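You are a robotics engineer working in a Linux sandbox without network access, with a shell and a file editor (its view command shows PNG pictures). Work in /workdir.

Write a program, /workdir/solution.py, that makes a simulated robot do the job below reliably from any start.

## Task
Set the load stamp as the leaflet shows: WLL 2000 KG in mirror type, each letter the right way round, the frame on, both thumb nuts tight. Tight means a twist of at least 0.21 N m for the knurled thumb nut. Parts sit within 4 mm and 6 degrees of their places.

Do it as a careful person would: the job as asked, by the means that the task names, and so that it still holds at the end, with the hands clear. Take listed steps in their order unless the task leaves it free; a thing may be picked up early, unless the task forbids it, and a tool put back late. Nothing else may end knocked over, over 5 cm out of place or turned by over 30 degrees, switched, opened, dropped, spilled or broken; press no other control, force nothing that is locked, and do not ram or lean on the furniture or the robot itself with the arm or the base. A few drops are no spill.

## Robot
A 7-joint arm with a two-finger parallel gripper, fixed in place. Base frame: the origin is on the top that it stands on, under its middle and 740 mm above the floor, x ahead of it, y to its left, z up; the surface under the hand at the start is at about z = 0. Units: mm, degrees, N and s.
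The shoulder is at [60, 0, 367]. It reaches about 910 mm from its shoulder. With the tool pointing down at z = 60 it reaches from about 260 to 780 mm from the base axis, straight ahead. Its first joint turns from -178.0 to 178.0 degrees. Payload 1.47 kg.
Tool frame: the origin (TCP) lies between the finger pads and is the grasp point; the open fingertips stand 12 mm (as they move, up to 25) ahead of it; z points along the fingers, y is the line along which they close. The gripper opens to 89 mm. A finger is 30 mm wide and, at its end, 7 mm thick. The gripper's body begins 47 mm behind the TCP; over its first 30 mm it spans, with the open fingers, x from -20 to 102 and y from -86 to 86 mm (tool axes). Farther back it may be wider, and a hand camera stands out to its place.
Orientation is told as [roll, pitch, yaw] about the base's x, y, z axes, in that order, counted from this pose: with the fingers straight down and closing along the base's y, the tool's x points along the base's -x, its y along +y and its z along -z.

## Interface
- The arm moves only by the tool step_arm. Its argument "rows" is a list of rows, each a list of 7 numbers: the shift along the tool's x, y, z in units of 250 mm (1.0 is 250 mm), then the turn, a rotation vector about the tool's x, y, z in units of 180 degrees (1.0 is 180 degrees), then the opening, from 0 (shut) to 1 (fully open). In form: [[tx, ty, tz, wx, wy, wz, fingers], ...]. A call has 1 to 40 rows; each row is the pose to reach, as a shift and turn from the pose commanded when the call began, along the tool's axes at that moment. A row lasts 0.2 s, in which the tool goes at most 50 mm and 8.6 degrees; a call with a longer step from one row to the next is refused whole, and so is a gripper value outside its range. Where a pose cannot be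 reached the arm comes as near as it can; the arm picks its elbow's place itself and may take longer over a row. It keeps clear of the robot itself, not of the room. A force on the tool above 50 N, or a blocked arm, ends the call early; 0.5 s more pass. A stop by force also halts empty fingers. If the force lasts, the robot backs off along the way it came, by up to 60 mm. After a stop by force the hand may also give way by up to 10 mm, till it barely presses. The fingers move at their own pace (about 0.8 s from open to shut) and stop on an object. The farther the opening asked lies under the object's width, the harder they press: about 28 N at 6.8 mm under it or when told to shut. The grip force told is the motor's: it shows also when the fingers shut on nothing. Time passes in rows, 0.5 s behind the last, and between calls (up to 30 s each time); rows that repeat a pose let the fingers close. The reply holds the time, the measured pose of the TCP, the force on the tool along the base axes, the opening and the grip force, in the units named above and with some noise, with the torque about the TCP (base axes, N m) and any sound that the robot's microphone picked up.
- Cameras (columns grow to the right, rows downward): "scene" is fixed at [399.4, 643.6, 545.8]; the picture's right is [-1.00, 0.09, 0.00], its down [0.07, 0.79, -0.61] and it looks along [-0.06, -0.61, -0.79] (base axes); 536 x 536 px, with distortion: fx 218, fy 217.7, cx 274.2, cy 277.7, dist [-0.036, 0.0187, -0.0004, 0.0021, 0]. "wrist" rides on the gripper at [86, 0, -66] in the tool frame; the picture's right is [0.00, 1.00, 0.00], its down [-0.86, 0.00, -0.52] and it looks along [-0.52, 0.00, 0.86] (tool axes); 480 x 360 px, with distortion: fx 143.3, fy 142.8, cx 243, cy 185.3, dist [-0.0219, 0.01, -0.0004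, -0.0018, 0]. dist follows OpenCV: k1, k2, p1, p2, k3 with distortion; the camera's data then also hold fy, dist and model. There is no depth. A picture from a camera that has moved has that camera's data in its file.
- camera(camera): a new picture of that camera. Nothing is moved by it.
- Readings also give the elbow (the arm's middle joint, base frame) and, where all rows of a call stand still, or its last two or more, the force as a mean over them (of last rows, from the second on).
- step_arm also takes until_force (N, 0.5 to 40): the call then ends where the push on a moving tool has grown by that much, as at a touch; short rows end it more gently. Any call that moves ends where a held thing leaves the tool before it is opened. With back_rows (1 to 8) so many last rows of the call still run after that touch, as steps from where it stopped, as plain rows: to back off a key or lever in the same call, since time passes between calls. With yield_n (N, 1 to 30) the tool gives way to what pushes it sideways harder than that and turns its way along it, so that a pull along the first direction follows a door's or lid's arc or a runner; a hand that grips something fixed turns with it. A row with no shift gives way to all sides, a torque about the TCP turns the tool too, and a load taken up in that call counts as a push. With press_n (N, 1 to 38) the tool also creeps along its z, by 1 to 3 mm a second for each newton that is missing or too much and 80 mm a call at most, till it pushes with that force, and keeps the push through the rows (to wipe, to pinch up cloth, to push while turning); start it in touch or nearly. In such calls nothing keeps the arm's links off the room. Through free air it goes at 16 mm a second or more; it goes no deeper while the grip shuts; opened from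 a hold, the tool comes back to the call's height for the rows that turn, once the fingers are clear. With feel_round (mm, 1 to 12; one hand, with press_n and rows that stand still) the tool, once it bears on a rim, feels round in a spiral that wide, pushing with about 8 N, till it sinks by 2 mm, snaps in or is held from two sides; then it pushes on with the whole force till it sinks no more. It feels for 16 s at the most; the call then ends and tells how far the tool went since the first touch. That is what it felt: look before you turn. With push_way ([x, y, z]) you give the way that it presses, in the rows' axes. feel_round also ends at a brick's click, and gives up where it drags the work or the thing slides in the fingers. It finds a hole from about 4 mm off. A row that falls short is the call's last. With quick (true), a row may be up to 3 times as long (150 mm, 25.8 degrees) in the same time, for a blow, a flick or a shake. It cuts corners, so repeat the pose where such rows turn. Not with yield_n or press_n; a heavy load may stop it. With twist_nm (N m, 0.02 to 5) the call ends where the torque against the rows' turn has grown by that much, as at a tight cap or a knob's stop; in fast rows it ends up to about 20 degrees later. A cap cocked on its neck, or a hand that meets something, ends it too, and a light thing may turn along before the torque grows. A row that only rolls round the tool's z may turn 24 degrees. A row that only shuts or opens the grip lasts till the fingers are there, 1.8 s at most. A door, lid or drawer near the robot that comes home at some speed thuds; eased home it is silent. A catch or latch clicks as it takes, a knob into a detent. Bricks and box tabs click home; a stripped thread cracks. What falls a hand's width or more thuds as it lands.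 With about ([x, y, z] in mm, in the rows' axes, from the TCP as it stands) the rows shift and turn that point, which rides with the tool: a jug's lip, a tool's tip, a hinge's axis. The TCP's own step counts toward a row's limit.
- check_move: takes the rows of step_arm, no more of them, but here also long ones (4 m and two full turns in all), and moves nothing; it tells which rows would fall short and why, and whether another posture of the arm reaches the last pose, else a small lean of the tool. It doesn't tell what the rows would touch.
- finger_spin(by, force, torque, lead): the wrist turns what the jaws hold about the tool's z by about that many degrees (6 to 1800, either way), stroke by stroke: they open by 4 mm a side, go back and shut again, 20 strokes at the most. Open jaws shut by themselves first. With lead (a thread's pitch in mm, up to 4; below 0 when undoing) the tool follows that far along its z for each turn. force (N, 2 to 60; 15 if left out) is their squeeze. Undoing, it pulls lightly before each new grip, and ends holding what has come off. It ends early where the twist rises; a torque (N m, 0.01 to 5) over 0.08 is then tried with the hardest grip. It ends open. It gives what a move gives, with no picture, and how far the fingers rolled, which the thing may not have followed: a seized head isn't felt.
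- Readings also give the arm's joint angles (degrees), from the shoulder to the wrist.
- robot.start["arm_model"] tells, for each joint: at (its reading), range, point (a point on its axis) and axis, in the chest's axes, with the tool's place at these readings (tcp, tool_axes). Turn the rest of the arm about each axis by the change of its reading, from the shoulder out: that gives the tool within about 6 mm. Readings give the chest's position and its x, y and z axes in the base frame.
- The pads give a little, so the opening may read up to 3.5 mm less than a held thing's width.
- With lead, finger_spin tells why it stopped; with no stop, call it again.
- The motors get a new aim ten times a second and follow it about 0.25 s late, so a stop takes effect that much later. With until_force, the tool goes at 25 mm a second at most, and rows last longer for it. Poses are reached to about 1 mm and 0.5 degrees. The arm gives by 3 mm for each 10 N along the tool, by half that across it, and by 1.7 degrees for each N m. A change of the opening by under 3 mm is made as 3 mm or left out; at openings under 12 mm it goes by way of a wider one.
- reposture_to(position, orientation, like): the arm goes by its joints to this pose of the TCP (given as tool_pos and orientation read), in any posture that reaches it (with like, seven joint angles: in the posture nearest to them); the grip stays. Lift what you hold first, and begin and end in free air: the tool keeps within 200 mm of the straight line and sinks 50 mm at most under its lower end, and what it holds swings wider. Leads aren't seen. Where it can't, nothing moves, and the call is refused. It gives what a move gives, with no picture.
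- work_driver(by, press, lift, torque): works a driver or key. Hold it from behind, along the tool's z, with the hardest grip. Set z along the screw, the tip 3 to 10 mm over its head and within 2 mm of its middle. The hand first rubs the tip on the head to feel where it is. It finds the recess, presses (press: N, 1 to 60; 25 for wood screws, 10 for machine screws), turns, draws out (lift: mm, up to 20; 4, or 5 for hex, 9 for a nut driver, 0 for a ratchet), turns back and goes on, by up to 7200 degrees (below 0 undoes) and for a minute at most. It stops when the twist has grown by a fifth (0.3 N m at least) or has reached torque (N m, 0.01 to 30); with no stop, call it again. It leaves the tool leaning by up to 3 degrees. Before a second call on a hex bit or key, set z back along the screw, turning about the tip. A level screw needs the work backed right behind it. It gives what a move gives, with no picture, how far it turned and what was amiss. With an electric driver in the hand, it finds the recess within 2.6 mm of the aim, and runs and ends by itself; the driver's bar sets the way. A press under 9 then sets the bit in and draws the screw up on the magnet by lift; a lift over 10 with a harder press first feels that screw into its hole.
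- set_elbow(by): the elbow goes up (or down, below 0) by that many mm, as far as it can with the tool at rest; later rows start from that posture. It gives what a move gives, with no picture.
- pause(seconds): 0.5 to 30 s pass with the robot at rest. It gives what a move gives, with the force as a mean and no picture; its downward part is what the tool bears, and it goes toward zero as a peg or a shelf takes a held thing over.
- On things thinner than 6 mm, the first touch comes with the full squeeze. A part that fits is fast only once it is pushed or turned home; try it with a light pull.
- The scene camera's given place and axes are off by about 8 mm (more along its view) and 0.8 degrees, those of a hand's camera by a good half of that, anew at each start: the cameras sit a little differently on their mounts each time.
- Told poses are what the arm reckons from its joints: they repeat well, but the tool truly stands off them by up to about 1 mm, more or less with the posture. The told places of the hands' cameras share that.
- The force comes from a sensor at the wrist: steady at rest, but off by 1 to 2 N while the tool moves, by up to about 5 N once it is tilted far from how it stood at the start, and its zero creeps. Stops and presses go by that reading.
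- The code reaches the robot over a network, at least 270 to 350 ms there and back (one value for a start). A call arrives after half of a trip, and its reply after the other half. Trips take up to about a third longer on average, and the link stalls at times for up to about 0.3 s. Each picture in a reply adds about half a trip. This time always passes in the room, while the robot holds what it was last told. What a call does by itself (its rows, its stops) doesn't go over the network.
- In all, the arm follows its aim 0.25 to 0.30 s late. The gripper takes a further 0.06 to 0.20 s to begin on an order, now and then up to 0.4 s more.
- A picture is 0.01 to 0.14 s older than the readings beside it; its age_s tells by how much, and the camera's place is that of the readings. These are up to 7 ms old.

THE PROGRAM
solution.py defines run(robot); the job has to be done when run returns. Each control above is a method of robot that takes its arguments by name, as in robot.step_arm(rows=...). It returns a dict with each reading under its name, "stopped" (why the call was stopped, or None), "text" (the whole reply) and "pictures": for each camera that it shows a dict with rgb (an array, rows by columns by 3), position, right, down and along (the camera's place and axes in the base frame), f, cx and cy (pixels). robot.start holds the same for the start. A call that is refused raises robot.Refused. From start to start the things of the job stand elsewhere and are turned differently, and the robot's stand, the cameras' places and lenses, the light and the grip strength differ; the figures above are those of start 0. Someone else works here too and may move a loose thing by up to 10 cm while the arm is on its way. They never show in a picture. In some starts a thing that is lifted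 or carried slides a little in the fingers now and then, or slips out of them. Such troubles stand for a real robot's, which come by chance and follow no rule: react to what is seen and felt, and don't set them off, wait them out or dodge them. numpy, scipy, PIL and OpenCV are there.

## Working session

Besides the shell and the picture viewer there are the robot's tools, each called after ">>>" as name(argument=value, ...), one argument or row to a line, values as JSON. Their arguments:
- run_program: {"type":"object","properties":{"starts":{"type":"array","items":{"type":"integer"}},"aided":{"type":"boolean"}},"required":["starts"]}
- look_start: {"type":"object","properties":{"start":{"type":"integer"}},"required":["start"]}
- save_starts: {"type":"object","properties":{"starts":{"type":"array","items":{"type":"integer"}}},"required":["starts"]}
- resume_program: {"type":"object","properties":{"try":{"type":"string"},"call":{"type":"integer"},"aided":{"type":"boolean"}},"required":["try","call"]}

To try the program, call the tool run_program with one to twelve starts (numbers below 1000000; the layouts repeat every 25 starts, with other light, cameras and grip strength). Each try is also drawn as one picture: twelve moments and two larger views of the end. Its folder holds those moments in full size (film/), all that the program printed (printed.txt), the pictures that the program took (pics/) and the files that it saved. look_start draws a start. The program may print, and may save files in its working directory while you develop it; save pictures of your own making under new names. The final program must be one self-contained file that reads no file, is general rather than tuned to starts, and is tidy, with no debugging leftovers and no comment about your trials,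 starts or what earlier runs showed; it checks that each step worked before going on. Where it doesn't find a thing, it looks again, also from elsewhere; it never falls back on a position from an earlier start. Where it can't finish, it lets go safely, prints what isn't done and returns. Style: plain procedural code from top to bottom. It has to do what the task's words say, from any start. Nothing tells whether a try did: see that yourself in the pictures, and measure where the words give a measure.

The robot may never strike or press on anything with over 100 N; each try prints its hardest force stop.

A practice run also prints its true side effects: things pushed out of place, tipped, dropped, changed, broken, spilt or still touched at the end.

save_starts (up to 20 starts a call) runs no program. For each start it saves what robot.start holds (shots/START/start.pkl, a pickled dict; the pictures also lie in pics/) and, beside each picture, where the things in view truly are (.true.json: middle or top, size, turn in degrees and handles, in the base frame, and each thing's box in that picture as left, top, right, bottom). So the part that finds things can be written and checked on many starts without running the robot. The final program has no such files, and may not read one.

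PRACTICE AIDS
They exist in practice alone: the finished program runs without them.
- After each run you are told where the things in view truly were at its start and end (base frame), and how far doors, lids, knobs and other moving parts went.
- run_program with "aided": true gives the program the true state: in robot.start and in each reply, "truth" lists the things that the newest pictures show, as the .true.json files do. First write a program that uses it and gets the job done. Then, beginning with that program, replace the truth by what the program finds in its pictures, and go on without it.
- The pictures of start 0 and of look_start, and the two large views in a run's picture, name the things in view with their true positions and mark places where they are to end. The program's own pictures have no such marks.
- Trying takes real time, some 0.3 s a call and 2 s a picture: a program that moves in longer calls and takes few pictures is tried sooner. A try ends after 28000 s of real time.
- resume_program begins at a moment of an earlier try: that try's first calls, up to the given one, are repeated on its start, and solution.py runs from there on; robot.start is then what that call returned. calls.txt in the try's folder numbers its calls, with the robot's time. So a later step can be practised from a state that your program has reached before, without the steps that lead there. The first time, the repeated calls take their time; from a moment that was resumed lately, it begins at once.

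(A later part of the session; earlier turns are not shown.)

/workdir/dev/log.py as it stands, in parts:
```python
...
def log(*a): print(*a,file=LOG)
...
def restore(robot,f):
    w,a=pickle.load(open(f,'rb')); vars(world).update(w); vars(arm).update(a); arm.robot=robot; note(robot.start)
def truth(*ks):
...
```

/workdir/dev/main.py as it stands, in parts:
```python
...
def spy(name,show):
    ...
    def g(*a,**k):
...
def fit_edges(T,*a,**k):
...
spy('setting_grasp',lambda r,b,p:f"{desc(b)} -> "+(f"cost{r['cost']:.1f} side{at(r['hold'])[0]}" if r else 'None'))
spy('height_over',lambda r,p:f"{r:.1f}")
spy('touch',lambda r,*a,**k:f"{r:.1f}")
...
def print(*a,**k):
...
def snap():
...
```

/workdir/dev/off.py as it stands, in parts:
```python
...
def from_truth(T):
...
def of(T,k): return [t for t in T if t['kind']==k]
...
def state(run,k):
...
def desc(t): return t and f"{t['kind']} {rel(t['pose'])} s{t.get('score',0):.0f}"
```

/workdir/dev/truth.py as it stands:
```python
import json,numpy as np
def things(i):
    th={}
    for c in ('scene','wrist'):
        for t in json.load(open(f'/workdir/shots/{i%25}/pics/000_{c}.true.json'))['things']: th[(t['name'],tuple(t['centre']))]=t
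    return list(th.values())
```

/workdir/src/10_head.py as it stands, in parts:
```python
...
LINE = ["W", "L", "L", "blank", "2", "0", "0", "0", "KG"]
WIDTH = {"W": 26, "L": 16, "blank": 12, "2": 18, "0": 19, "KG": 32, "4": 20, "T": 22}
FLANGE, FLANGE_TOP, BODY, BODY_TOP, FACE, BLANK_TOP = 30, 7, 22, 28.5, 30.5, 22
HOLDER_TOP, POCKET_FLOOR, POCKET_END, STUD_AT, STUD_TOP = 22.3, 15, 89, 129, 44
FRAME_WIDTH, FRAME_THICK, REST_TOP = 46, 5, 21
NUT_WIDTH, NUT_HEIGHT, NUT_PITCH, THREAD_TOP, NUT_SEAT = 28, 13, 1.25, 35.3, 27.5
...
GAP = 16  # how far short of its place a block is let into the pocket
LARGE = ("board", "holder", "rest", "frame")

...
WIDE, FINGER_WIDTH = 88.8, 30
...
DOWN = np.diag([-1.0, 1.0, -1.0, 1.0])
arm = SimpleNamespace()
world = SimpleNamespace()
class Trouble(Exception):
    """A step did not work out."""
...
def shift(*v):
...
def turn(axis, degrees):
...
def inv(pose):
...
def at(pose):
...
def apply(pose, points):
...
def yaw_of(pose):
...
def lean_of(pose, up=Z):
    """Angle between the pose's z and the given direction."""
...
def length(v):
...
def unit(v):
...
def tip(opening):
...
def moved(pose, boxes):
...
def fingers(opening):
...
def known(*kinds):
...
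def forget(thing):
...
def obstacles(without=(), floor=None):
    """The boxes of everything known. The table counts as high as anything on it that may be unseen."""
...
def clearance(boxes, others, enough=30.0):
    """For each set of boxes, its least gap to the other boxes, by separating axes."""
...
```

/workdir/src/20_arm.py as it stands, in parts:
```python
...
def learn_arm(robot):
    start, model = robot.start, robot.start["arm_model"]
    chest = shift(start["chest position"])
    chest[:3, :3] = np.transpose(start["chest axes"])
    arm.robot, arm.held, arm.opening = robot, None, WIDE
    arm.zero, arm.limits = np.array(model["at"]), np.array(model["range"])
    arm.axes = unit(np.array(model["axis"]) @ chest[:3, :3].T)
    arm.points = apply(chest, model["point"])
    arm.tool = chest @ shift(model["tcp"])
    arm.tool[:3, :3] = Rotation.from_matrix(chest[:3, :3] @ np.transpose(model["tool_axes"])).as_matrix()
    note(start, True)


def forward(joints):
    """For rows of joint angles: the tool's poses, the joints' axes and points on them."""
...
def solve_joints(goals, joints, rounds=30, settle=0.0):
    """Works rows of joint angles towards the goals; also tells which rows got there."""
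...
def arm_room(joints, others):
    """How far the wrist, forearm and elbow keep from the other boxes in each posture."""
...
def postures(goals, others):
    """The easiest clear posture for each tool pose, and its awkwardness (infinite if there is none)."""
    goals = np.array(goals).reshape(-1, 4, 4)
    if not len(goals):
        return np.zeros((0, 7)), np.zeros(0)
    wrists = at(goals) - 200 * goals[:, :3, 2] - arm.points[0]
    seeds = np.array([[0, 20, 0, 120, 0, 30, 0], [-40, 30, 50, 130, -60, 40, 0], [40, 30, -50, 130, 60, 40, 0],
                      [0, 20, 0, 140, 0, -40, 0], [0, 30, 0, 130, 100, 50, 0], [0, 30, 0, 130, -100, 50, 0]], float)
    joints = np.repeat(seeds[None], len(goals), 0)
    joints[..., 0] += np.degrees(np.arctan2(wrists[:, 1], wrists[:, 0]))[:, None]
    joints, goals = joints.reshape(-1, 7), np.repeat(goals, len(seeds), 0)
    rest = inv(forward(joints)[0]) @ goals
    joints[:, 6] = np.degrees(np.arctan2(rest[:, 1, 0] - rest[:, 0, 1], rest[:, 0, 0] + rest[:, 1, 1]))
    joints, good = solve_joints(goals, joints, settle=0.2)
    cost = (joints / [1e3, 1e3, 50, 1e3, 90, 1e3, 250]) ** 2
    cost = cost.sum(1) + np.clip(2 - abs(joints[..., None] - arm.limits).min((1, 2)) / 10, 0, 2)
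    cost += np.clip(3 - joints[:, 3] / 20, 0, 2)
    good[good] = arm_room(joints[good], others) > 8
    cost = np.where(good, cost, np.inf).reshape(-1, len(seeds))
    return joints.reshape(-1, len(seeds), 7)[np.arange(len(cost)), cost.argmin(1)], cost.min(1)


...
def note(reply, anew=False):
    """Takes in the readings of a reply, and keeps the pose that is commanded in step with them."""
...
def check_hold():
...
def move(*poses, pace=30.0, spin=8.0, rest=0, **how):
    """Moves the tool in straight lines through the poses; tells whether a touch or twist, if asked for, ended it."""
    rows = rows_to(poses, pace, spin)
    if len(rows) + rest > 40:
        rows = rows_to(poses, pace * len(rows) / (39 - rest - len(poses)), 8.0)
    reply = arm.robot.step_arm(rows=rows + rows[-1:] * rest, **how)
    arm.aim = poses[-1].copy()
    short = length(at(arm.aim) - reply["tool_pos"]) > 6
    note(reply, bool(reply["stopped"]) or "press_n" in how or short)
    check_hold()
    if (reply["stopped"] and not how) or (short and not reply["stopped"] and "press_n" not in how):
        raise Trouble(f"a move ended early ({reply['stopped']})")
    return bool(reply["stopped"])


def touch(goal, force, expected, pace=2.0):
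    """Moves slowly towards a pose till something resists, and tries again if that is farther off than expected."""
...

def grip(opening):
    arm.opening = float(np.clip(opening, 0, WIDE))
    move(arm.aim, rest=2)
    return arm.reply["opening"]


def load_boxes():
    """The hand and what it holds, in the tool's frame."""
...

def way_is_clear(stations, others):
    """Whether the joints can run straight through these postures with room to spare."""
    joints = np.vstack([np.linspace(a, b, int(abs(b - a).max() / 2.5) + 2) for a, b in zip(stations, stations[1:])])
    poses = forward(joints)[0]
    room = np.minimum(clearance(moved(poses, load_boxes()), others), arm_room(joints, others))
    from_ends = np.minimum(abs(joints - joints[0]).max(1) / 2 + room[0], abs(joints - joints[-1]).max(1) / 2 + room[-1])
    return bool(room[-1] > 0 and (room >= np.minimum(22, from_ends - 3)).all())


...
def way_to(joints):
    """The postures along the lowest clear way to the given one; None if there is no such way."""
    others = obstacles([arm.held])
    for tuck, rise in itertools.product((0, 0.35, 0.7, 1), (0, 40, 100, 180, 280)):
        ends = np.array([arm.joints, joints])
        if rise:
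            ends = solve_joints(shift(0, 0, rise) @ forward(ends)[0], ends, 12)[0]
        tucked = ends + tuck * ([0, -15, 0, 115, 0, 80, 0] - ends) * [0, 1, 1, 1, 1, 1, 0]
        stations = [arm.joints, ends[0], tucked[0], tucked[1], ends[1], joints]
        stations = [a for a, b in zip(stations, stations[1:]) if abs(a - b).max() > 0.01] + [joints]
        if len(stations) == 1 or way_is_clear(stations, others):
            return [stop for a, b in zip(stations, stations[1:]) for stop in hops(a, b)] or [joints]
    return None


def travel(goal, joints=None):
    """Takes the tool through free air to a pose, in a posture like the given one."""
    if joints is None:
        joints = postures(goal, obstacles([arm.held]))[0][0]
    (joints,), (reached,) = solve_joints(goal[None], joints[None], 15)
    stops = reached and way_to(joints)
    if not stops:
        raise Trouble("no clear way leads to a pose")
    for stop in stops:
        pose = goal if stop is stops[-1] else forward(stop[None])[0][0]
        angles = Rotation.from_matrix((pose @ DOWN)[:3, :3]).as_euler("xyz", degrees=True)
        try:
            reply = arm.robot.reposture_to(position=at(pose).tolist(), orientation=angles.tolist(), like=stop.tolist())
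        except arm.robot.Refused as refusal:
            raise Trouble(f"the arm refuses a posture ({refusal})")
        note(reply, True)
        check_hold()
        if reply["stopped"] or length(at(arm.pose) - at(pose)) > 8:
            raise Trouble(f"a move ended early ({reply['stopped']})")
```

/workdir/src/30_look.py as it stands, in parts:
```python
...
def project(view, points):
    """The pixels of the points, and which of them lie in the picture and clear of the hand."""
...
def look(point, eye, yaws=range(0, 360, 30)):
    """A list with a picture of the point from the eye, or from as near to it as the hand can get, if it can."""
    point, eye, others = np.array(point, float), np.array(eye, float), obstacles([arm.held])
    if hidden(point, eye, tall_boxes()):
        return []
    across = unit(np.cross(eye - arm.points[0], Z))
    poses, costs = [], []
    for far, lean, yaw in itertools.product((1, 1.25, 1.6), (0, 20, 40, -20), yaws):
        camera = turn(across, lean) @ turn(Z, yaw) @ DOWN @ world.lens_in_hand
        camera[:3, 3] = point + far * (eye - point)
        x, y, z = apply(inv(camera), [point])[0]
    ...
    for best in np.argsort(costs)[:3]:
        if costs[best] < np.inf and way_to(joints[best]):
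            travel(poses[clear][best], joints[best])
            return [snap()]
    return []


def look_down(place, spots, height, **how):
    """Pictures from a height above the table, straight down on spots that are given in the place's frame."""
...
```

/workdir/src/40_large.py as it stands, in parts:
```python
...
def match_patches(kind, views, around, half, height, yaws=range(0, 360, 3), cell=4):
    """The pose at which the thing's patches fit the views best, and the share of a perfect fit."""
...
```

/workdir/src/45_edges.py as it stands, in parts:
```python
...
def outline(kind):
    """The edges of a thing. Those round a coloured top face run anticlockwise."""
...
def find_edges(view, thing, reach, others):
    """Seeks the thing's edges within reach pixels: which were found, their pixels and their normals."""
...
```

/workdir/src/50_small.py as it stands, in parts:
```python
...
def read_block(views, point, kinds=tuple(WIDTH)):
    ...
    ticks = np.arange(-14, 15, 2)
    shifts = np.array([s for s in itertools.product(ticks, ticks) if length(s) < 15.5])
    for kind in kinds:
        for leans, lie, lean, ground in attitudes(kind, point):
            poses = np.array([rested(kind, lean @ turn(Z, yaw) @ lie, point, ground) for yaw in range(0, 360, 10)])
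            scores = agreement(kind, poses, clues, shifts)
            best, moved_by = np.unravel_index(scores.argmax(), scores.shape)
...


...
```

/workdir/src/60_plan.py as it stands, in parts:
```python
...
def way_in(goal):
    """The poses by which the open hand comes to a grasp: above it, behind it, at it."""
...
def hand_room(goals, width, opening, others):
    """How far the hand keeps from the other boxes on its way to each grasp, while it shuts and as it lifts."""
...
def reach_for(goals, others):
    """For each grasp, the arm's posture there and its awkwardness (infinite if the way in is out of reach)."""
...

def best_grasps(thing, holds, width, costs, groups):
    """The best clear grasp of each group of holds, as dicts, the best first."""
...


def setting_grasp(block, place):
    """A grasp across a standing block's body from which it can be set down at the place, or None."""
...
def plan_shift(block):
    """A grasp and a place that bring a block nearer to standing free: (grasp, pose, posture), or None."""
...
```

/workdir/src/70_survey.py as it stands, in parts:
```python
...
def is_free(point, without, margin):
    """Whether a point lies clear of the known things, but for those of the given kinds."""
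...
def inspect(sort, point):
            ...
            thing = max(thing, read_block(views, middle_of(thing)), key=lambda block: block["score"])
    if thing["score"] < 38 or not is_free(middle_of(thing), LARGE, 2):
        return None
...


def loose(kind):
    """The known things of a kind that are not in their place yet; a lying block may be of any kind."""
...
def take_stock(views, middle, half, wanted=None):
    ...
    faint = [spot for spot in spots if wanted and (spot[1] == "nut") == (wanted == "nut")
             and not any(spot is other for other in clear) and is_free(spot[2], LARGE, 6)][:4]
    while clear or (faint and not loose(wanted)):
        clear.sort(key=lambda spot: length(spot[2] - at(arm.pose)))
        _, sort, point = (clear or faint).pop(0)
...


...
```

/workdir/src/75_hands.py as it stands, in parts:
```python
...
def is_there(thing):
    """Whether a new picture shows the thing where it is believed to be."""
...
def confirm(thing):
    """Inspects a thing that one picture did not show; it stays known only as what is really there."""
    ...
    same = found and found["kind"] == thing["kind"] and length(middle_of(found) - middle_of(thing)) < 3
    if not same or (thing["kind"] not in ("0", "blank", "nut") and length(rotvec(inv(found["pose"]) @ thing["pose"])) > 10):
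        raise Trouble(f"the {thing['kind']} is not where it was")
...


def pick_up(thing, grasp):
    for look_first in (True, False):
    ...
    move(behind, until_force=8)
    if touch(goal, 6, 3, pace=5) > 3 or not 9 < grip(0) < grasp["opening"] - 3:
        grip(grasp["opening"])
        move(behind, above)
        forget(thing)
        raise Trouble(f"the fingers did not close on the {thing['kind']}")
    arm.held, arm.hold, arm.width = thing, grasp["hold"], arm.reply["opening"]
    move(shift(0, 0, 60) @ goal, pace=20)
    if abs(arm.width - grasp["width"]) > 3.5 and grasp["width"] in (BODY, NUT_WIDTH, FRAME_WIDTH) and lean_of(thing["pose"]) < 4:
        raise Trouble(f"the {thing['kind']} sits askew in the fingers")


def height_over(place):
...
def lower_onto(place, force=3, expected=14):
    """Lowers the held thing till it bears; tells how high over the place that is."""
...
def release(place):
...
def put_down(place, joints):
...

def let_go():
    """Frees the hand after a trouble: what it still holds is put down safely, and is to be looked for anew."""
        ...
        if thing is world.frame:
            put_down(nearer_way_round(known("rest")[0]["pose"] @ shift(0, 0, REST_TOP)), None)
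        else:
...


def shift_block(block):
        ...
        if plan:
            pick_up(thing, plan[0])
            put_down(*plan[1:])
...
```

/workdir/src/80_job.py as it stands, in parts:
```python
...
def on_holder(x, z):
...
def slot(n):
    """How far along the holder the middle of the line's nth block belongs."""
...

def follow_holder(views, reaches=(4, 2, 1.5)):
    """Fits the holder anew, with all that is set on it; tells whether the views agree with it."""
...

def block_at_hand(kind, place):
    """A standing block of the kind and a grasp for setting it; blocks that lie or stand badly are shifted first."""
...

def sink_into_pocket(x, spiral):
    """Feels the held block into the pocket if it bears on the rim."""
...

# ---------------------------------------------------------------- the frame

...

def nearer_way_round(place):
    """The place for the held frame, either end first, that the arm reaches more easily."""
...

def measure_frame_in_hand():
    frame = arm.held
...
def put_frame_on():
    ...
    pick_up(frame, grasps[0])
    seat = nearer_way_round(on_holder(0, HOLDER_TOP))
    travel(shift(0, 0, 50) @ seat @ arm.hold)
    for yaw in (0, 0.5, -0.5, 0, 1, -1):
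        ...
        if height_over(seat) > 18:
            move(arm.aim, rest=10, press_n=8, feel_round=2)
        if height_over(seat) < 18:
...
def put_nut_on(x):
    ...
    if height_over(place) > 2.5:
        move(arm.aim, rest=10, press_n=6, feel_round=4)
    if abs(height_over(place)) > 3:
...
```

View /workdir/tmp/a.png

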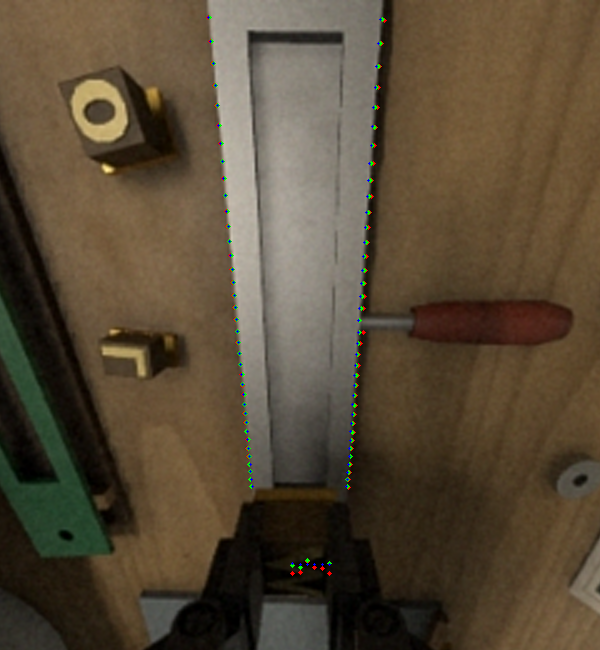

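```bash
cd /workdir; sed -n '/STEP block 4/,$p' runs/016_start3/log.txt | cut -c1-200 | head -8; sed -n '/STEP the frame/,$p' runs/016_start8/log.txt | cut -c1-200 | head -12; grep "inspect\|plan_shift" runs/016_start12/log.txt | tail -7 | cut -c1-200
cat > tmp/q1.py <<'E'
exec(open('/workdir/dev/off.py').read())
V=state('016_start8',9)
frame=world.frame
for t in world.things: print(desc(t))
options = list(itertools.product((0, 180), (0, -12, 12), (-1, 1.7)))
holds = np.array([shift(side, 0, low + tip(FRAME_WIDTH)) @ turn(Z, flip) @ DOWN for flip, side, low in options])
goals=frame['pose']@holds
print(at(frame['pose']))
print(hand_room(goals,46,61,obstacles([frame],0)),hand_room(goals,46,55,obstacles([frame],0)))
print(reach_for(goals,obstacles([frame],0)))
V=state('016_start3',3)
b=known('blank')[0]; print(desc(b)); p=plan_shift(b); print(p)
above=way_in(b['pose']@p[0]['hold'])[0]; print(above, lean_of(above,-Z))
arm.reply={'opening':p[0]['opening']}
print(clearance(moved(above,load_boxes()),obstacles()))
E
python3 tmp/q1.py
```

```text
STEP block 4 (blank)
  ## setting_grasp blank uvz[-304.5 -137.1    0. ] yaw-152 lean0 s80 -> cost2.1 side0.0 0.1s
351 t670 move<grip<pick_up 3  uvz [  7.8   0.2 109.6] rpy [  0.    0.4 179.8] F [-0.3  0.   0.2] T [ 0.02 -0.01 -0.02] op 36.9 | 
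PRINT Trying again: no clear way leads to a pose.
352 t671 move<let_go<insist 1  uvz [  8.5  -0.  119.7] rpy [  0.    0.4 179.9] F [-0.2  0.1  0.4] T [-0.02 -0.01 -0.02] op 36.9 | 
  ## setting_grasp blank uvz[-304.5 -137.1    0. ] yaw-152 lean0 s80 -> cost2.1 side0.0 0.1s
353 t673 move<grip<pick_up 3  uvz [  8.3   0.1 119.6] rpy [  0.    0.4 179.9] F [-0.1  0.   0.4] T [-0.    0.01 -0.02] op 36.9 | 
PRINT Trying again: no clear way leads to a pose.
STEP the frame
496 t959 move<grip<put_frame_on 3  uvz [-74.   -0.6 111. ] rpy [-0.   0.1  0.1] F [-0.4  0.2 -0.3] T [-0.02 -0.04  0.  ] op 88.8 | 
497 t961 travel<look<look_down reposture_to  uvz [ 14.4 -20.8 123.2] rpy [  0.1   0.2 -13.9] F [-0.4  0.5 -0.6] T [-0.09 -0.05  0.01] op 88.8 | 
498 snap<snap<look camera {'camera': 'wrist'}
499 t963 travel<look<look_down reposture_to  uvz [153.8  23.7 123.1] rpy [ 0.2  0.  16. ] F [-0.3  0.4  0. ] T [-0.06 -0.04  0.  ] op 88.8 | 
500 snap<snap<look camera {'camera': 'wrist'}
  ## fit_edges 192 2v [437.17 -30.7    0.  ] -136.11 0.0s
PRINT Trying again: the fingers cannot get at the frame.
501 t965 move<let_go<insist 1  uvz [151.5  24.8 123. ] rpy [ 0.2 -0.  16.2] F [-0.2  0.3 -0.2] T [-0.03 -0.01  0.  ] op 88.8 | 
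502 t966 move<grip<put_frame_on 3  uvz [151.5  24.8 123. ] rpy [ 0.2 -0.  16.2] F [-0.2  0.3 -0.2] T [-0.07 -0.02  0.  ] op 88.8 | 
503 t969 travel<look<look_down reposture_to  uvz [ 13.5  25.  122.4] rpy [ 0.2  0.  16. ] F [-0.3  0.4 -0.5] T [-0.07 -0.04  0.  ] op 88.8 | 
504 snap<snap<look camera {'camera': 'wrist'}
  ## plan_shift blank uvz[11.6  7.4 19. ] yaw99 lean76 s97 -> None 0.9s
  ## plan_shift blank uvz[11.6  7.4 19. ] yaw99 lean76 s97 -> None 0.8s
  ## plan_shift blank uvz[11.6  7.4 19. ] yaw99 lean76 s97 -> None 0.8s
  ## plan_shift blank uvz[11.6  7.4 19. ] yaw99 lean76 s97 -> None 0.8s
  ## plan_shift blank uvz[11.6  7.4 19. ] yaw99 lean76 s97 -> None 0.8s
  ## plan_shift blank uvz[11.6  7.4 19. ] yaw99 lean76 s97 -> None 0.8s
  ## plan_shift blank uvz[11.6  7.4 19. ] yaw99 lean76 s97 -> None 0.8s
holder uvz[0. 0. 0.] yaw-0 lean0 s0
frame uvz[  75.  -173.3   21. ] yaw168 lean0 s0
leaflet uvz[ 82.6 308.1   0. ] yaw-1 lean0 s0
board uvz[-256.5   58.1    0. ] yaw3 lean0 s0
board uvz[267.  45.   0.] yaw-2 lean0 s0
rest uvz[  75.  -173.3    0. ] yaw168 lean0 s0
0 uvz[-46.5   0.   15. ] yaw-0 lean0 s180
W uvz[76.  0. 15.] yaw-0 lean0 s247
T uvz[308.7  98.1   9. ] yaw-8 lean0 s180
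L uvz[39.  0. 15.] yaw-0 lean0 s144
0 uvz[-27.5   0.   15. ] yaw-0 lean0 s199
nut uvz[ 29.8 125.    0. ] yaw136 lean0 s129
nut uvz[-24.7 163.7   0. ] yaw136 lean0 s137
4 uvz[-219.1  114.7    9. ] yaw10 lean0 s164
0 uvz[-8.5  0.  15. ] yaw-0 lean0 s202
L uvz[55.  0. 15.] yaw-0 lean0 s140
2 uvz[10.  0. 15.] yaw-0 lean0 s170
blank uvz[25.  0. 15.] yaw-0 lean0 s83
KG uvz[-72.   0.  15.] yaw-0 lean0 s331
[264.15  42.39  21.  ]
[12. 12. 12. 12. 12. 12. 12. 12. 12. 12. 12. 12.] [12. 12. 12. 12. 12. 12. 12. 12. 12. 12. 12. 12.]
(array([[  31.16,   16.7 ,    1.23,  163.21,  103.3 ,   -0.36,   76.74],
       [  31.28,   15.52,    1.4 ,  164.42,   99.24,   -0.38,   81.09],
       [  30.68,   16.7 ,    0.7 ,  163.22,  111.79,   -0.21,   67.26],
       [  30.75,   15.54,    1.13,  164.36,  108.02,   -0.31,   71.52],
       [  31.45,   16.67,    1.43,  163.29,   94.26,   -0.41,   86.25],
       [  31.62,   15.48,    1.33,  164.52,   90.01,   -0.35,   90.59],
       [ -12.53,   16.57,    3.12,  163.64, -102.03,    0.91,   60.2 ],
       [ -11.24,   15.44,    1.72,  164.63,  -98.66,    0.46,   56.77],
       [ -16.7 ,   16.44,    5.38,  164.14, -108.79,    1.6 ,   64.95],
       [ -15.7 ,   15.33,    4.15,  165.01, -105.95,    1.14,   61.95],
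       [  -7.56,   16.65,    0.18,  163.35,  -94.15,    0.05,   54.46],
       [  -5.92,   15.48,   -1.42,  164.52,  -89.94,   -0.38,   50.35]]), array([inf, inf, inf, inf, inf, inf, inf, inf, inf, inf, inf, inf]))
blank uvz[-304.5 -137.1    0. ] yaw-152 lean0 s80
({'hold': array([[ 0. , -1. ,  0. ,  0. ],
       [-1. , -0. , -0. ,  0. ],
       [ 0. ,  0. , -1. , 31.9],
       [ 0. ,  0. ,  0. ,  1. ]]), 'width': 12.0, 'opening': np.float64(27.0), 'joints': array([90.67, 62.92, -2.58, 69.76,  3.13, 47.39, 60.83]), 'cost': np.float64(0.859672973097654)}, array([[ -0.5 ,  -0.87,   0.  ,  59.7 ],
       [  0.87,  -0.5 ,   0.  , 540.  ],
       [  0.  ,   0.  ,   1.  ,   0.  ],
       [  0.  ,   0.  ,   0.  ,   1.  ]]), array([ 93.17,  42.74,  -3.09, 109.82,   4.53,  27.56,  56.89]))
[[  0.89   0.45   0.    71.88]
 [  0.45  -0.89   0.   665.01]
 [  0.     0.    -1.   106.9 ]
 [  0.     0.     0.     1.  ]] 0.0
[30.]
```

```bash
cd /workdir; cat > tmp/q1.py <<'E'
exec(open('/workdir/dev/off.py').read())
import json
print(open('dev/truth.py').read())
for i in range(25):
    T=from_truth(true_things(i)); 
    r=lambda k:[int(length(at(t['pose'])[:2]-[60,0])) for t in of(T,k)]
    F=of(T,'frame'); a=None
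    if F: d=unit(at(F[0]['pose'])[:2]-[60,0]); a=int(np.degrees(np.arcsin(abs(d@F[0]['pose'][:2,0]))))
    print(i,'frame',r('frame'),a,'holder',r('holder'),'nut',r('nut'),end=' | ')
V=state('016_start3',3); print(arm.limits)
for j4 in (150,160,163,167,170):
    _,ax,p=forward(np.array([[0,0,0,j4,0,0,0.]])); print(j4,length(p[0,5]-p[0,1]), length(at(_)[0]-p[0,5]))
b=known('blank')[0]; g=setting_grasp(b,on_holder(slot(3)-16,15))
above=way_in(b['pose']@g['hold'])[0]
print(g['joints'],arm.joints)
j,ok=solve_joints(above[None],g['joints'][None],15); print(j,ok)
arm.reply={'opening':37}
o=obstacles()
for q in (arm.joints,j[0]): print(clearance(moved(forward(q[None])[0],load_boxes()),o),arm_room(q[None],o))
print(way_to(j[0]))
E
python3 tmp/q1.py
```

```text
import json,numpy as np
def things(i):
    th={}
    for c in ('scene','wrist'):
        for t in json.load(open(f'/workdir/shots/{i%25}/pics/000_{c}.true.json'))['things']: th[(t['name'],tuple(t['centre']))]=t
    return list(th.values())

0 frame [299] 65 holder [376] nut [541, 468] | 1 frame [342] 73 holder [360] nut [472, 367] | 2 frame [302] 83 holder [359] nut [460, 319] | 3 frame [406] 81 holder [380] nut [478, 371] | 4 frame [365] 64 holder [442] nut [643, 421] | 5 frame [267] 56 holder [305] nut [546, 306] | 6 frame [338] 83 holder [440] nut [563, 518] | 7 frame [639] 46 holder [448] nut [458, 293] | 8 frame [208] 69 holder [377] nut [527, 465] | 9 frame [342] 88 holder [381] nut [618, 419] | 10 frame [289] 72 holder [359] nut [490, 428] | 11 frame [243] 71 holder [354] nut [498, 416] | 12 frame [368] 87 holder [408] nut [594, 443] | 13 frame [316] 87 holder [424] nut [569, 463] | 14 frame [297] 84 holder [389] nut [411, 498] | 15 frame [218] 45 holder [335] nut [472, 282] | 16 frame [591] 47 holder [455] nut [515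, 337] | 17 frame [550] 39 holder [398] nut [186, 416] | 18 frame [369] 80 holder [420] nut [493, 425] | 19 frame [377] 75 holder [422] nut [531, 449] | 20 frame [360] 82 holder [429] nut [643, 509] | 21 frame [357] 78 holder [397] nut [455, 409] | 22 frame [337] 61 holder [357] nut [523, 473] | 23 frame [326] 58 holder [435] nut [439, 596] | 24 frame [425] 79 holder [531] nut [679, 555] | [[-175.  175.]
 [-116.  118.]
 [-175.  175.]
 [  -3.  181.]
 [-175.  175.]
 [ -95.  178.]
 [-175.  175.]]
150 292.98455940027713 258.2375620983577
160 242.48422110085028 258.23756209835784
163 227.06677722085112 258.23756209835767
167 206.38259613369252 258.2375620983576
170 190.8104432178867 258.23756209835767
[ 93.13  62.55  -6.27  69.95   7.51  47.89 148.63] [ 84.8  10.4 -15.3 148.3   6.9  22.2 155.4]
[[ 93.6   53.92  -6.95  72.52   6.95  53.96 148.84]] [ True]
[30.] [30.]
[30.] [12.16]
None
```

```bash
cd /workdir; cat > tmp/q1.py <<'E'
exec(open('/workdir/dev/off.py').read())
V=state('016_start8',9)
frame=world.frame
g=frame['pose']@shift(0,0,22.6)@DOWN
o=obstacles([frame],0)
for dz in (0,30,60,75):
    G=shift(0,0,dz)@g
    j,ok=solve_joints(G[None],np.array([[31.16,16.7,1.23,163.21,103.3,-0.36,76.74]]),30)
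    print(dz,j,ok,[arm_room(j,(o[0][k:k+1],o[1][k:k+1]))[0].round() for k in range(7)])
    print(postures(G,o))
V=state('016_start3',3)
o=obstacles(); j=np.array([[ 93.6,53.92,-6.95,72.52,6.95,53.96,148.84]])
for rise in (0,40,100,180,280):
    e=solve_joints(shift(0,0,rise)@forward(j)[0],j,12); r=np.array([arm_room(e[0],(o[0][k:k+1],o[1][k:k+1]))[0].round() for k in range(len(o[1]))]); print(rise,e,r.min(),r.argmin())
print([t['kind'] for t in world.things], at(known('leaflet')[0]['pose']),yaw_of(known('leaflet')[0]['pose']))
E
python3 tmp/q1.py
```

```text
0 [[ 31.16  16.7    1.23 163.21 103.3   -0.36  76.74]] [ True] [np.float64(30.0), np.float64(30.0), np.float64(30.0), np.float64(30.0), np.float64(30.0), np.float64(30.0), np.float64(30.0)]
(array([[ 31.16,  16.7 ,   1.23, 163.21, 103.3 ,  -0.36,  76.74]]), array([1.66]))
30 [[ 21.64  -2.39 -15.2  174.   -14.2    2.61 168.  ]] [False] [np.float64(30.0), np.float64(30.0), np.float64(30.0), np.float64(30.0), np.float64(30.0), np.float64(30.0), np.float64(28.0)]
(array([[ -2.72,  -2.32,  20.89, 174.  ,  17.7 ,   2.66, 148.17]]), array([inf]))
60 [[-44.07 -41.2   82.71 174.    76.58  42.2  111.84]] [False] [np.float64(30.0), np.float64(30.0), np.float64(30.0), np.float64(30.0), np.float64(30.0), np.float64(-82.0), np.float64(14.0)]
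(array([[-29.45, -22.34,  61.69, 174.  ,  56.19,  23.71, 124.31]]), array([inf]))
75 [[-41.72 -54.87  80.5  174.    76.92  55.91 112.28]] [False] [np.float64(30.0), np.float64(30.0), np.float64(30.0), np.float64(30.0), np.float64(30.0), np.float64(-101.0), np.float64(14.0)]
(array([[-30.15, -33.81,  63.66, 174.  ,  59.86,  35.2 , 122.27]]), array([inf]))
0 (array([[ 93.6 ,  53.92,  -6.95,  72.52,   6.95,  53.96, 148.84]]), array([ True])) 12.0 5
40 (array([[ 93.76,  50.21,  -7.28,  72.21,   6.6 ,  57.98, 149.03]]), array([ True])) 12.0 5
100 (array([[ 93.86,  45.93,  -7.7 ,  69.52,   6.11,  64.94, 149.34]]), array([ True])) 12.0 5
180 (array([[ 93.58,  43.18,  -8.06,  60.99,   5.67,  76.18, 149.77]]), array([ True])) 13.0 5
280 (array([[ 89.9 ,  49.94,  -3.  ,  36.  ,   2.33,  97.56, 151.75]]), array([False])) 28.0 5
['holder', 'frame', 'leaflet', 'board', 'board', 'rest', '0', 'KG', 'nut', 'W', 'nut', 'L', '4', '0', 'blank', '2', '0', 'T', 'KG', 'L'] [497.97 346.3    0.  ] -92.99999999999999
```

```bash
cd /workdir; python3 - <<'E'
import re
def sub(f,a,b,n=1):
    s=open(f).read(); assert s.count(a)>=1,(f,a); open(f,'w').write(s.replace(a,b) if n==0 else s.replace(a,b,n))
f='src/20_arm.py'
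sub(f,"arm.robot, arm.held, arm.opening = robot, None, WIDE","arm.robot, arm.held, arm.opening, arm.failed = robot, None, WIDE, []")
sub(f,"""    cost += np.clip(3 - joints[:, 3] / 20, 0, 2)
""","""    cost += np.clip(3 - joints[:, 3] / 20, 0, 2) + sum(3 * (abs(joints - bad).max(1) < 25) for bad in arm.failed)
""")
sub(f,"""    short = length(at(arm.aim) - reply["tool_pos"]) > 6
    note(reply, bool(reply["stopped"]) or "press_n" in how or short)
    check_hold()
    if (reply["stopped"] and not how) or (short and not reply["stopped"] and "press_n" not in how):
        raise Trouble(f"a move ended early ({reply['stopped']})")
    return bool(reply["stopped"])
""","""    miss = length(at(arm.aim) - reply["tool_pos"])
    note(reply, bool(reply["stopped"]) or miss > 1.4)
    check_hold()
    if (reply["stopped"] and not how) or (miss > 6 and not reply["stopped"] and "press_n" not in how):
        raise Trouble(f"a move ended early ({reply['stopped']})")
    return bool(reply["stopped"])
""")
sub(f,"""def grip(opening):""",'''def feel_round(force, spiral):
    """Presses the held thing down while feeling round for its hole, and eases off; tells how far it sank."""
    top = at(arm.pose)[2]
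    move(arm.aim, rest=10, press_n=force, feel_round=spiral, push_way=(-arm.aim[2, :3]).tolist())
    sunk = top - at(arm.pose)[2]
    move(shift(0, 0, 0.4 * force) @ arm.aim, rest=1)
    note(arm.reply, True)
    return sunk


def grip(opening):''')
sub(f,"def way_is_clear(stations, others):","def way_is_clear(stations, others, margin):")
sub(f,"np.minimum(22, from_ends - 3)","np.minimum(margin, from_ends - 3)")
sub(f,"for tuck, rise in itertools.product((0, 0.35, 0.7, 1), (0, 40, 100, 180, 280)):","for margin, tuck, rise in itertools.product((22, 6), (0, 0.35, 0.7, 1), (0, 40, 100, 180, 280)):")
sub(f,"way_is_clear(stations, others):\n            return","way_is_clear(stations, others, margin):\n            return")
s=open(f).read(); i=s.index("def travel(")
s=s[:i]+'''def try_travel(goal, joints):
    """Takes the tool through free air to a pose, in a posture like the given one; tells whether it got there."""
    (joints,), (reached,) = solve_joints(goal[None], joints[None], 15)
    stops = way_to(joints) if reached else None
    for stop in stops or ():
        pose = goal if stop is stops[-1] else forward(stop[None])[0][0]
        angles = Rotation.from_matrix((pose @ DOWN)[:3, :3]).as_euler("xyz", degrees=True)
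        try:
            reply = arm.robot.reposture_to(position=at(pose).tolist(), orientation=angles.tolist(), like=stop.tolist())
        except arm.robot.Refused:
            break
        note(reply, True)
        check_hold()
        if reply["stopped"] or length(at(arm.pose) - at(pose)) > 8:
            arm.failed.append(joints)
            raise Trouble(f"a move ended early ({reply['stopped']})")
        if stop is stops[-1]:
            return True
    arm.failed.append(joints)
    return False


def travel(goal, joints=None):
    """Takes the tool through free air to a pose, in a posture like the given one if possible."""
    for attempt in range(3):
        if attempt or joints is None:
            joints = postures(goal, obstacles([arm.held]))[0][0]
        if try_travel(goal, joints):
            return
    raise Trouble("no clear way leads to a pose")
'''
open(f,'w').write(s)

f='src/30_look.py'
sub(f,"""        if costs[best] < np.inf and way_to(joints[best]):
            travel(poses[clear][best], joints[best])
            return [snap()]""","""        if costs[best] < np.inf and try_travel(poses[clear][best], joints[best]):
            return [snap()]""")

f='src/50_small.py'
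sub(f,"""    shifts = np.array([s for s in itertools.product(ticks, ticks) if length(s) < 15.5])
""","""    shifts = np.array([s for s in itertools.product(ticks, ticks) if length(s) < 15.5])
    posts = np.array([shift(point + [*s, 0]) for s in shifts])[:, None], np.ones((1, 3))
    room = clearance(posts, obstacles(known(*LARGE), -9))
    shifts = shifts[room >= min(3, room.max())]
""")

f='src/60_plan.py'
sub(f,"def best_grasps(",'''def easiest(goals, costs=0):
    """Which of the tool poses the arm reaches most easily from where it is, and in what posture."""
    joints, awkward = reach_for(goals, obstacles([arm.held], 0))
    costs = costs + awkward + abs(joints - arm.joints).max(1) / 200
    if costs.min() == np.inf:
        raise Trouble("a place is out of reach")
    return costs.argmin(), joints[costs.argmin()]


def best_grasps(''')

f='src/70_survey.py'
sub(f,"""if thing["score"] < 38 or not""","""if thing["score"] < (38 if thing["kind"] in ("blank", "nut") else 65) or not""")
sub(f,"""             and not any(spot is other for other in clear) and is_free(spot[2], LARGE, 6)][:4]
""","""             and not any(spot is other for other in clear) and is_free(spot[2], LARGE, 6)]
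    faint = sorted(faint, key=lambda spot: length(spot[2] - world.last_seen) / 200 - spot[0])[:6]
""")

f='src/75_hands.py'
sub(f,'''def pick_up(thing, grasp):''','''def pick_up(thing, grasp, leeway=3.5):
    """Takes and lifts a thing, if it is still there and is as wide in the fingers as it should be.""" '''.rstrip())
sub(f,'''    if touch(goal, 6, 3, pace=5) > 3 or not 9 < grip(0) < grasp["opening"] - 3:
        grip(grasp["opening"])
        move(behind, above)
        forget(thing)
''','''    if touch(goal, 6, 3, pace=5) > 3 or grip(0) < 9 or abs(arm.reply["opening"] - grasp["width"]) > leeway:
        grip(grasp["opening"])
        move(behind, above)
        forget(thing)
        arm.failed.append(grasp["joints"])
''')
sub(f,'''    if abs(arm.width - grasp["width"]) > 3.5 and grasp["width"] in (BODY, NUT_WIDTH, FRAME_WIDTH) and lean_of(thing["pose"]) < 4:
        raise Trouble(f"the {thing['kind']} sits askew in the fingers")
''','')
sub(f,"pick_up(thing, plan[0])","pick_up(thing, plan[0], 20)")
sub(f,'''            put_down(nearer_way_round(known("rest")[0]["pose"] @ shift(0, 0, REST_TOP)), None)''','''            put_down(*either_way_round(known("rest")[0]["pose"] @ shift(0, 0, REST_TOP)))''')
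sub(f,'''def let_go():''','''def either_way_round(place):
    """The place for the held frame, either end first, that the arm reaches more easily, and the posture for it."""
    places = np.array([place, place @ turn(Z, 180)])
    best, joints = easiest(places @ arm.hold)
    return places[best], joints


def let_go():''')

f='src/80_job.py'
s=open(f).read()
i=s.index("def follow_holder"); j=s.index("def block_at_hand")
s=s[:i]+'''def move_holder(pose):
    """Takes a new pose for the holder, and so for all that is set on it."""
    change = pose @ inv(world.holder["pose"])
    for thing in world.things:
        if thing.get("set") or thing is world.holder:
            thing["pose"] = change @ thing["pose"]


def holder_stays():
    """Whether a new picture shows the holder's edges where they were."""
    view = snap()
    which, pixels, normals = find_edges(view, world.holder, 3, obstacles([world.holder], 0))
    expected = project(view, apply(world.holder["pose"], outline("holder")[0][which]))[0]
    agreeing = abs(((pixels - expected) * normals).sum(1)) < 1
    return agreeing.sum() > max(20, 0.6 * len(which))


def measure_holder():
    """Looks at the holder from both ends, after seeking it from higher up if it is not where it was."""
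    for _ in range(3):
        before = world.holder["pose"]
        views = look_down(before, [(-90, 0), (90, 0)], 190)
        agreeing = fit_edges([world.holder], views, (8, 4, 2, 1.5), (3, 3, 0, 0, 0, 2))
        found, world.holder["pose"] = world.holder["pose"], before
        if agreeing > 110:
            return move_holder(found)
        found, share = match_patches("holder", look_down(before, [(-120, 0), (120, 0)], 330), at(before), 200, HOLDER_TOP)
        move_holder(found if share > 0.4 else before)
    raise Trouble("the holder is not to be seen")


'''+s[j:]
i=s.index("def sink_into_pocket"); j=s.index("# ---------------------------------------------------------------- the frame")
s=s[:i]+'''def in_pocket(block):
    """Whether a block stands square in the pocket, the right way round."""
    pose = inv(world.holder["pose"]) @ block["pose"]
    turned = min(abs(yaw_of(pose)), 180 - abs(yaw_of(pose)) if block["kind"] in SYMMETRIC else 180)
    return turned < 8 and lean_of(pose) < 6 and (abs(at(pose) - POCKET_FLOOR * Z) < (POCKET_END, 2.5, 3)).all()


def carry_over(x, z):
    """Takes the held block to above a place on the holder, and makes sure that the holder is still there."""
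    travel(on_holder(x, z + 65) @ arm.hold)
    if not holder_stays():
        measure_holder()
        travel(on_holder(x, z + 65) @ arm.hold)


def leave_in_pocket(x, spiral):
    """Lets the held block go in the pocket, feeling it in if it bears high. In doubt, it is looked at."""
    block, place = arm.held, on_holder(x, POCKET_FLOOR)
    if height_over(place) > 3.5:
        feel_round(8, spiral)
    doubt = abs(height_over(place)) > 3.5
    release(place)
    move(shift(0, 0, 55) @ arm.aim)
    if doubt:
        confirm(block)


def bring_block(kind, x):
    """Lets a block into the pocket at x, where there is room for the fingers."""
    block, grasp = block_at_hand(kind, on_holder(x, POCKET_FLOOR))
    pick_up(block, grasp)
    carry_over(x, POCKET_FLOOR)
    if lower_onto(on_holder(x, POCKET_FLOOR), expected=17) > 19:
        raise Trouble(f"something is in the way of the {kind}")
    leave_in_pocket(x, 3)
    return block


def bring_last_block(kind, x):
    """Stands the block on the holder's end, takes it anew by its rear, slides it up to the line and presses it in."""
    stage = -POCKET_END - 11
    block, grasp = block_at_hand(kind, on_holder(stage, HOLDER_TOP))
    pick_up(block, grasp)
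    carry_over(stage, HOLDER_TOP)
    if lower_onto(on_holder(stage, HOLDER_TOP)) > 14:
        raise Trouble(f"something is in the way of the {kind}")
    release(on_holder(stage, HOLDER_TOP))
    hold = shift(-5, 0, 11 + tip(BODY)) @ shift(-at(grasp["hold"])) @ grasp["hold"]
    move(block["pose"] @ hold)
    arm.width = grip(0)
    arm.held, arm.hold = block, hold
    move(shift(0, 0, 2) @ arm.aim)
    touch(on_holder(x + 8, HOLDER_TOP + 2) @ hold, 2.5, 15)
    touch(shift(0, 0, POCKET_FLOOR - HOLDER_TOP - 5) @ arm.aim, 5, 5)
    leave_in_pocket(x, 2)
    return block


def push_home(block, x):
    """Pushes a block along the pocket with the shut fingers; tells whether it met the one before it at x."""
    start = apply(inv(world.holder["pose"]), [at(block["pose"])])[0, 0] - 8
    behind = shift(-WIDTH[block["kind"]] / 2 - FINGER_WIDTH / 2, 0, HOLDER_TOP + 2.5 + tip(0))
    hands = np.array([behind @ DOWN, behind @ turn(Z, 180) @ DOWN])
    best, joints = easiest(on_holder(start, 0) @ hands)
    hand = hands[best]
    grip(0)
    travel(on_holder(start, 35) @ hand, joints)
    if touch(on_holder(start, 0) @ hand, 6, 2, pace=6) > 2:
        closed = False
    else:
        closed = abs(touch(on_holder(x + 5, 0) @ hand, 4, 7.5) - 5) < 2.5
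    back = shift(-8 * world.holder["pose"][:3, 0]) @ arm.aim
    move(back, shift(0, 0, 60) @ back)
    return closed


def set_block(n):
    """Sets the nth block of the line, closed up to the one before it, and checks it."""
    kind, x, last = LINE[n], slot(n), n == len(LINE) - 1
    block = next(filter(in_pocket, loose(kind)), None) or (bring_last_block(kind, x) if last else bring_block(kind, x - GAP))
    closed = last or push_home(block, x)
    block["pose"] = on_holder(x, POCKET_FLOOR)
    grip(WIDE)
    if not (closed and is_there(block)):
        confirm(block)
    block["set"] = True


'''+s[j:]
i=s.index("def nearer_way_round"); j=s.index("def measure_frame_in_hand")
s=s[:i]+s[j:]
s=s.replace('''    options = list(itertools.product((0, 180), (0, -12, 12), (-1, 1.7)))
    holds = np.array([shift(side, 0, low + tip(FRAME_WIDTH)) @ turn(Z, flip) @ DOWN for flip, side, low in options])
    costs = np.array([abs(side) / 8 + low for _, side, low in options])
    grasps = best_grasps(frame, holds, FRAME_WIDTH, costs, np.array(options)[:, 0])
''','''    options = list(itertools.product((0, 180), (0, -15, 15, -25, 25), (0, -15, 15, -35, 35), (-1, 1.7)))
    holds = np.array([turn(Z, flip) @ shift(side, 0, low + abs(tilt) / 5) @ turn(Y, tilt) @ shift(0, 0, tip(FRAME_WIDTH)) @ DOWN
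                      for flip, tilt, side, low in options])
    costs = np.array([abs(tilt) / 6 + abs(side) / 10 + low for _, tilt, side, low in options])
    grasps = best_grasps(frame, holds, FRAME_WIDTH, costs, np.arange(len(holds)) // 10)
''')
s=s.replace('''    seat = nearer_way_round(on_holder(0, HOLDER_TOP))
    travel(shift(0, 0, 50) @ seat @ arm.hold)''','''    seat, joints = either_way_round(on_holder(0, HOLDER_TOP))
    travel(shift(0, 0, 50) @ seat @ arm.hold, joints)''')
s=s.replace("move(arm.aim, rest=10, press_n=8, feel_round=2)","feel_round(8, 2)").replace("move(arm.aim, rest=10, press_n=6, feel_round=4)","feel_round(6, 4)")
open(f,'w').write(s)
sub('src/10_head.py','LARGE = (','SYMMETRIC = ("0", "blank", "nut")\nLARGE = (')
sub('src/75_hands.py','not in ("0", "blank", "nut")','not in SYMMETRIC')
sub('dev/log.py',"vars(arm).update(a); arm.robot=robot","arm.failed=[]; vars(arm).update(a); arm.robot=robot")
sub('dev/main.py',"spy('height_over'","spy('holder_stays',lambda r:r); spy('try_travel',lambda r,*a:r) if 0 else 0; spy('feel_round',lambda r,*a:r)\nspy('height_over'")
E
echo "016_start8 9" > dev/resume.txt; grep CHECKPOINT runs/016_start8/log.txt | tail -1; ./build.sh dev/log.py dev/main.py
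```

```text
CHECKPOINT 9 call 495
1673 solution.py
```

>>> resume_program(
  try="016_start8",
  call=495,
  aided=true,
)

```text
start 8: the program ran to its end; ended at 1265 s after 211 calls; force stops 0; side effects: none; picture: runs/018_start8/film.png
truly, at the start (base frame, mm): letter w block middle [174.0, -364.0, 15.0], turned -142.0 degrees; letter l block middle [558.0, 126.0, 24.0], turned 81.0 degrees; letter l block middle [347.0, -314.0, 24.0], turned 119.0 degrees; blank block middle [811.0, 173.0, 11.0], turned 86.0 degrees; figure two block middle [668.0, 338.0, 15.0], turned -74.0 degrees; zero block middle [74.0, -259.0, 15.0], turned 6.0 degrees; zero block middle [711.0, 83.0, 24.0], turned 14.0 degrees; zero block middle [468.0, -228.0, 15.0], turned 166.0 degrees; kilogram block middle [332.0, -196.0, 24.0], turned -22.0 degrees; clamp frame middle [264.0, 43.0, 24.0], turned -148.0 degrees; knurled thumb nut middle [571.0, -130.0, 7.0], turned 97.0 degrees; knurled thumb nut middle [504.0, -140.0, 7.0], turned -152.0 degrees; leaflet middle [597.0, -302.0, 133.0], turned -137.0 degrees; type holder middle [471.0, -66.0, 22.0], turned -136.0 degrees; letter t block middle [285.0, -315.0, 24.0], turned -144.0 degrees; type board middle [278.0, -247.0, 11.0], turned -138.0 degrees
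truly, at the end (base frame, mm): letter w block middle [383.0, -84.0, 30.0], turned -136.0 degrees; letter l block middle [398.0, -69.0, 30.0], turned -136.0 degrees; letter l block middle [409.0, -58.0, 30.0], turned -136.0 degrees; blank block middle [419.0, -48.0, 26.0], turned 44.0 degrees; figure two block middle [430.0, -38.0, 30.0], turned -136.0 degrees; zero block middle [471.0, 1.0, 30.0], turned 44.0 degrees; zero block middle [443.0, -26.0, 30.0], turned 44.0 degrees; zero block middle [457.0, -12.0, 30.0], turned 44.0 degrees; kilogram block middle [489.0, 19.0, 30.0], turned -136.0 degrees; clamp frame middle [437.0, -31.0, 26.0], turned -136.0 degrees; knurled thumb nut middle [571.0, -130.0, 7.0], turned 97.0 degrees; knurled thumb nut middle [504.0, -140.0, 7.0], turned -152.0 degrees; type board middle [278.0, -247.0, 11.0], turned -138.0 degrees; letter t block middle [285.0, -315.0, 24.0], turned -144.0 degrees; type holder middle [471.0, -66.0, 22.0], turned -136.0 degrees; frame rest middle [264.0, 43.0, 11.0], turned -148.0 degrees
Trying again: the frame is not seated.
Trying again: the holder is not to be seen.
Trying again: the holder is not to be seen.
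Trying again: the holder is not to be seen.
Trying again: the holder is not to be seen.
Trying again: the holder is not to be seen.
Trying again: the holder is not to be seen.
Trying again: the holder is not to be seen.
Traceback (most recent call last):
  File "solution.py", line 1669, in run
    checkpoint(k); log('STEP',name); insist(*step)
                                     ~~~~~~^^^^^^^
  File "solution.py", line 1574, in insist
    raise reason
  File "solution.py", line 1569, in insist
    return step(*arguments)
  File "solution.py", line 1460, in put_frame_on
    measure_holder()
    ~~~~~~~~~~~~~~^^
  File "solution.py", line 1319, in measure_holder
    raise Trouble("the holder is not to be seen")
<run_path>.Trouble: the holder is not to be seen
```

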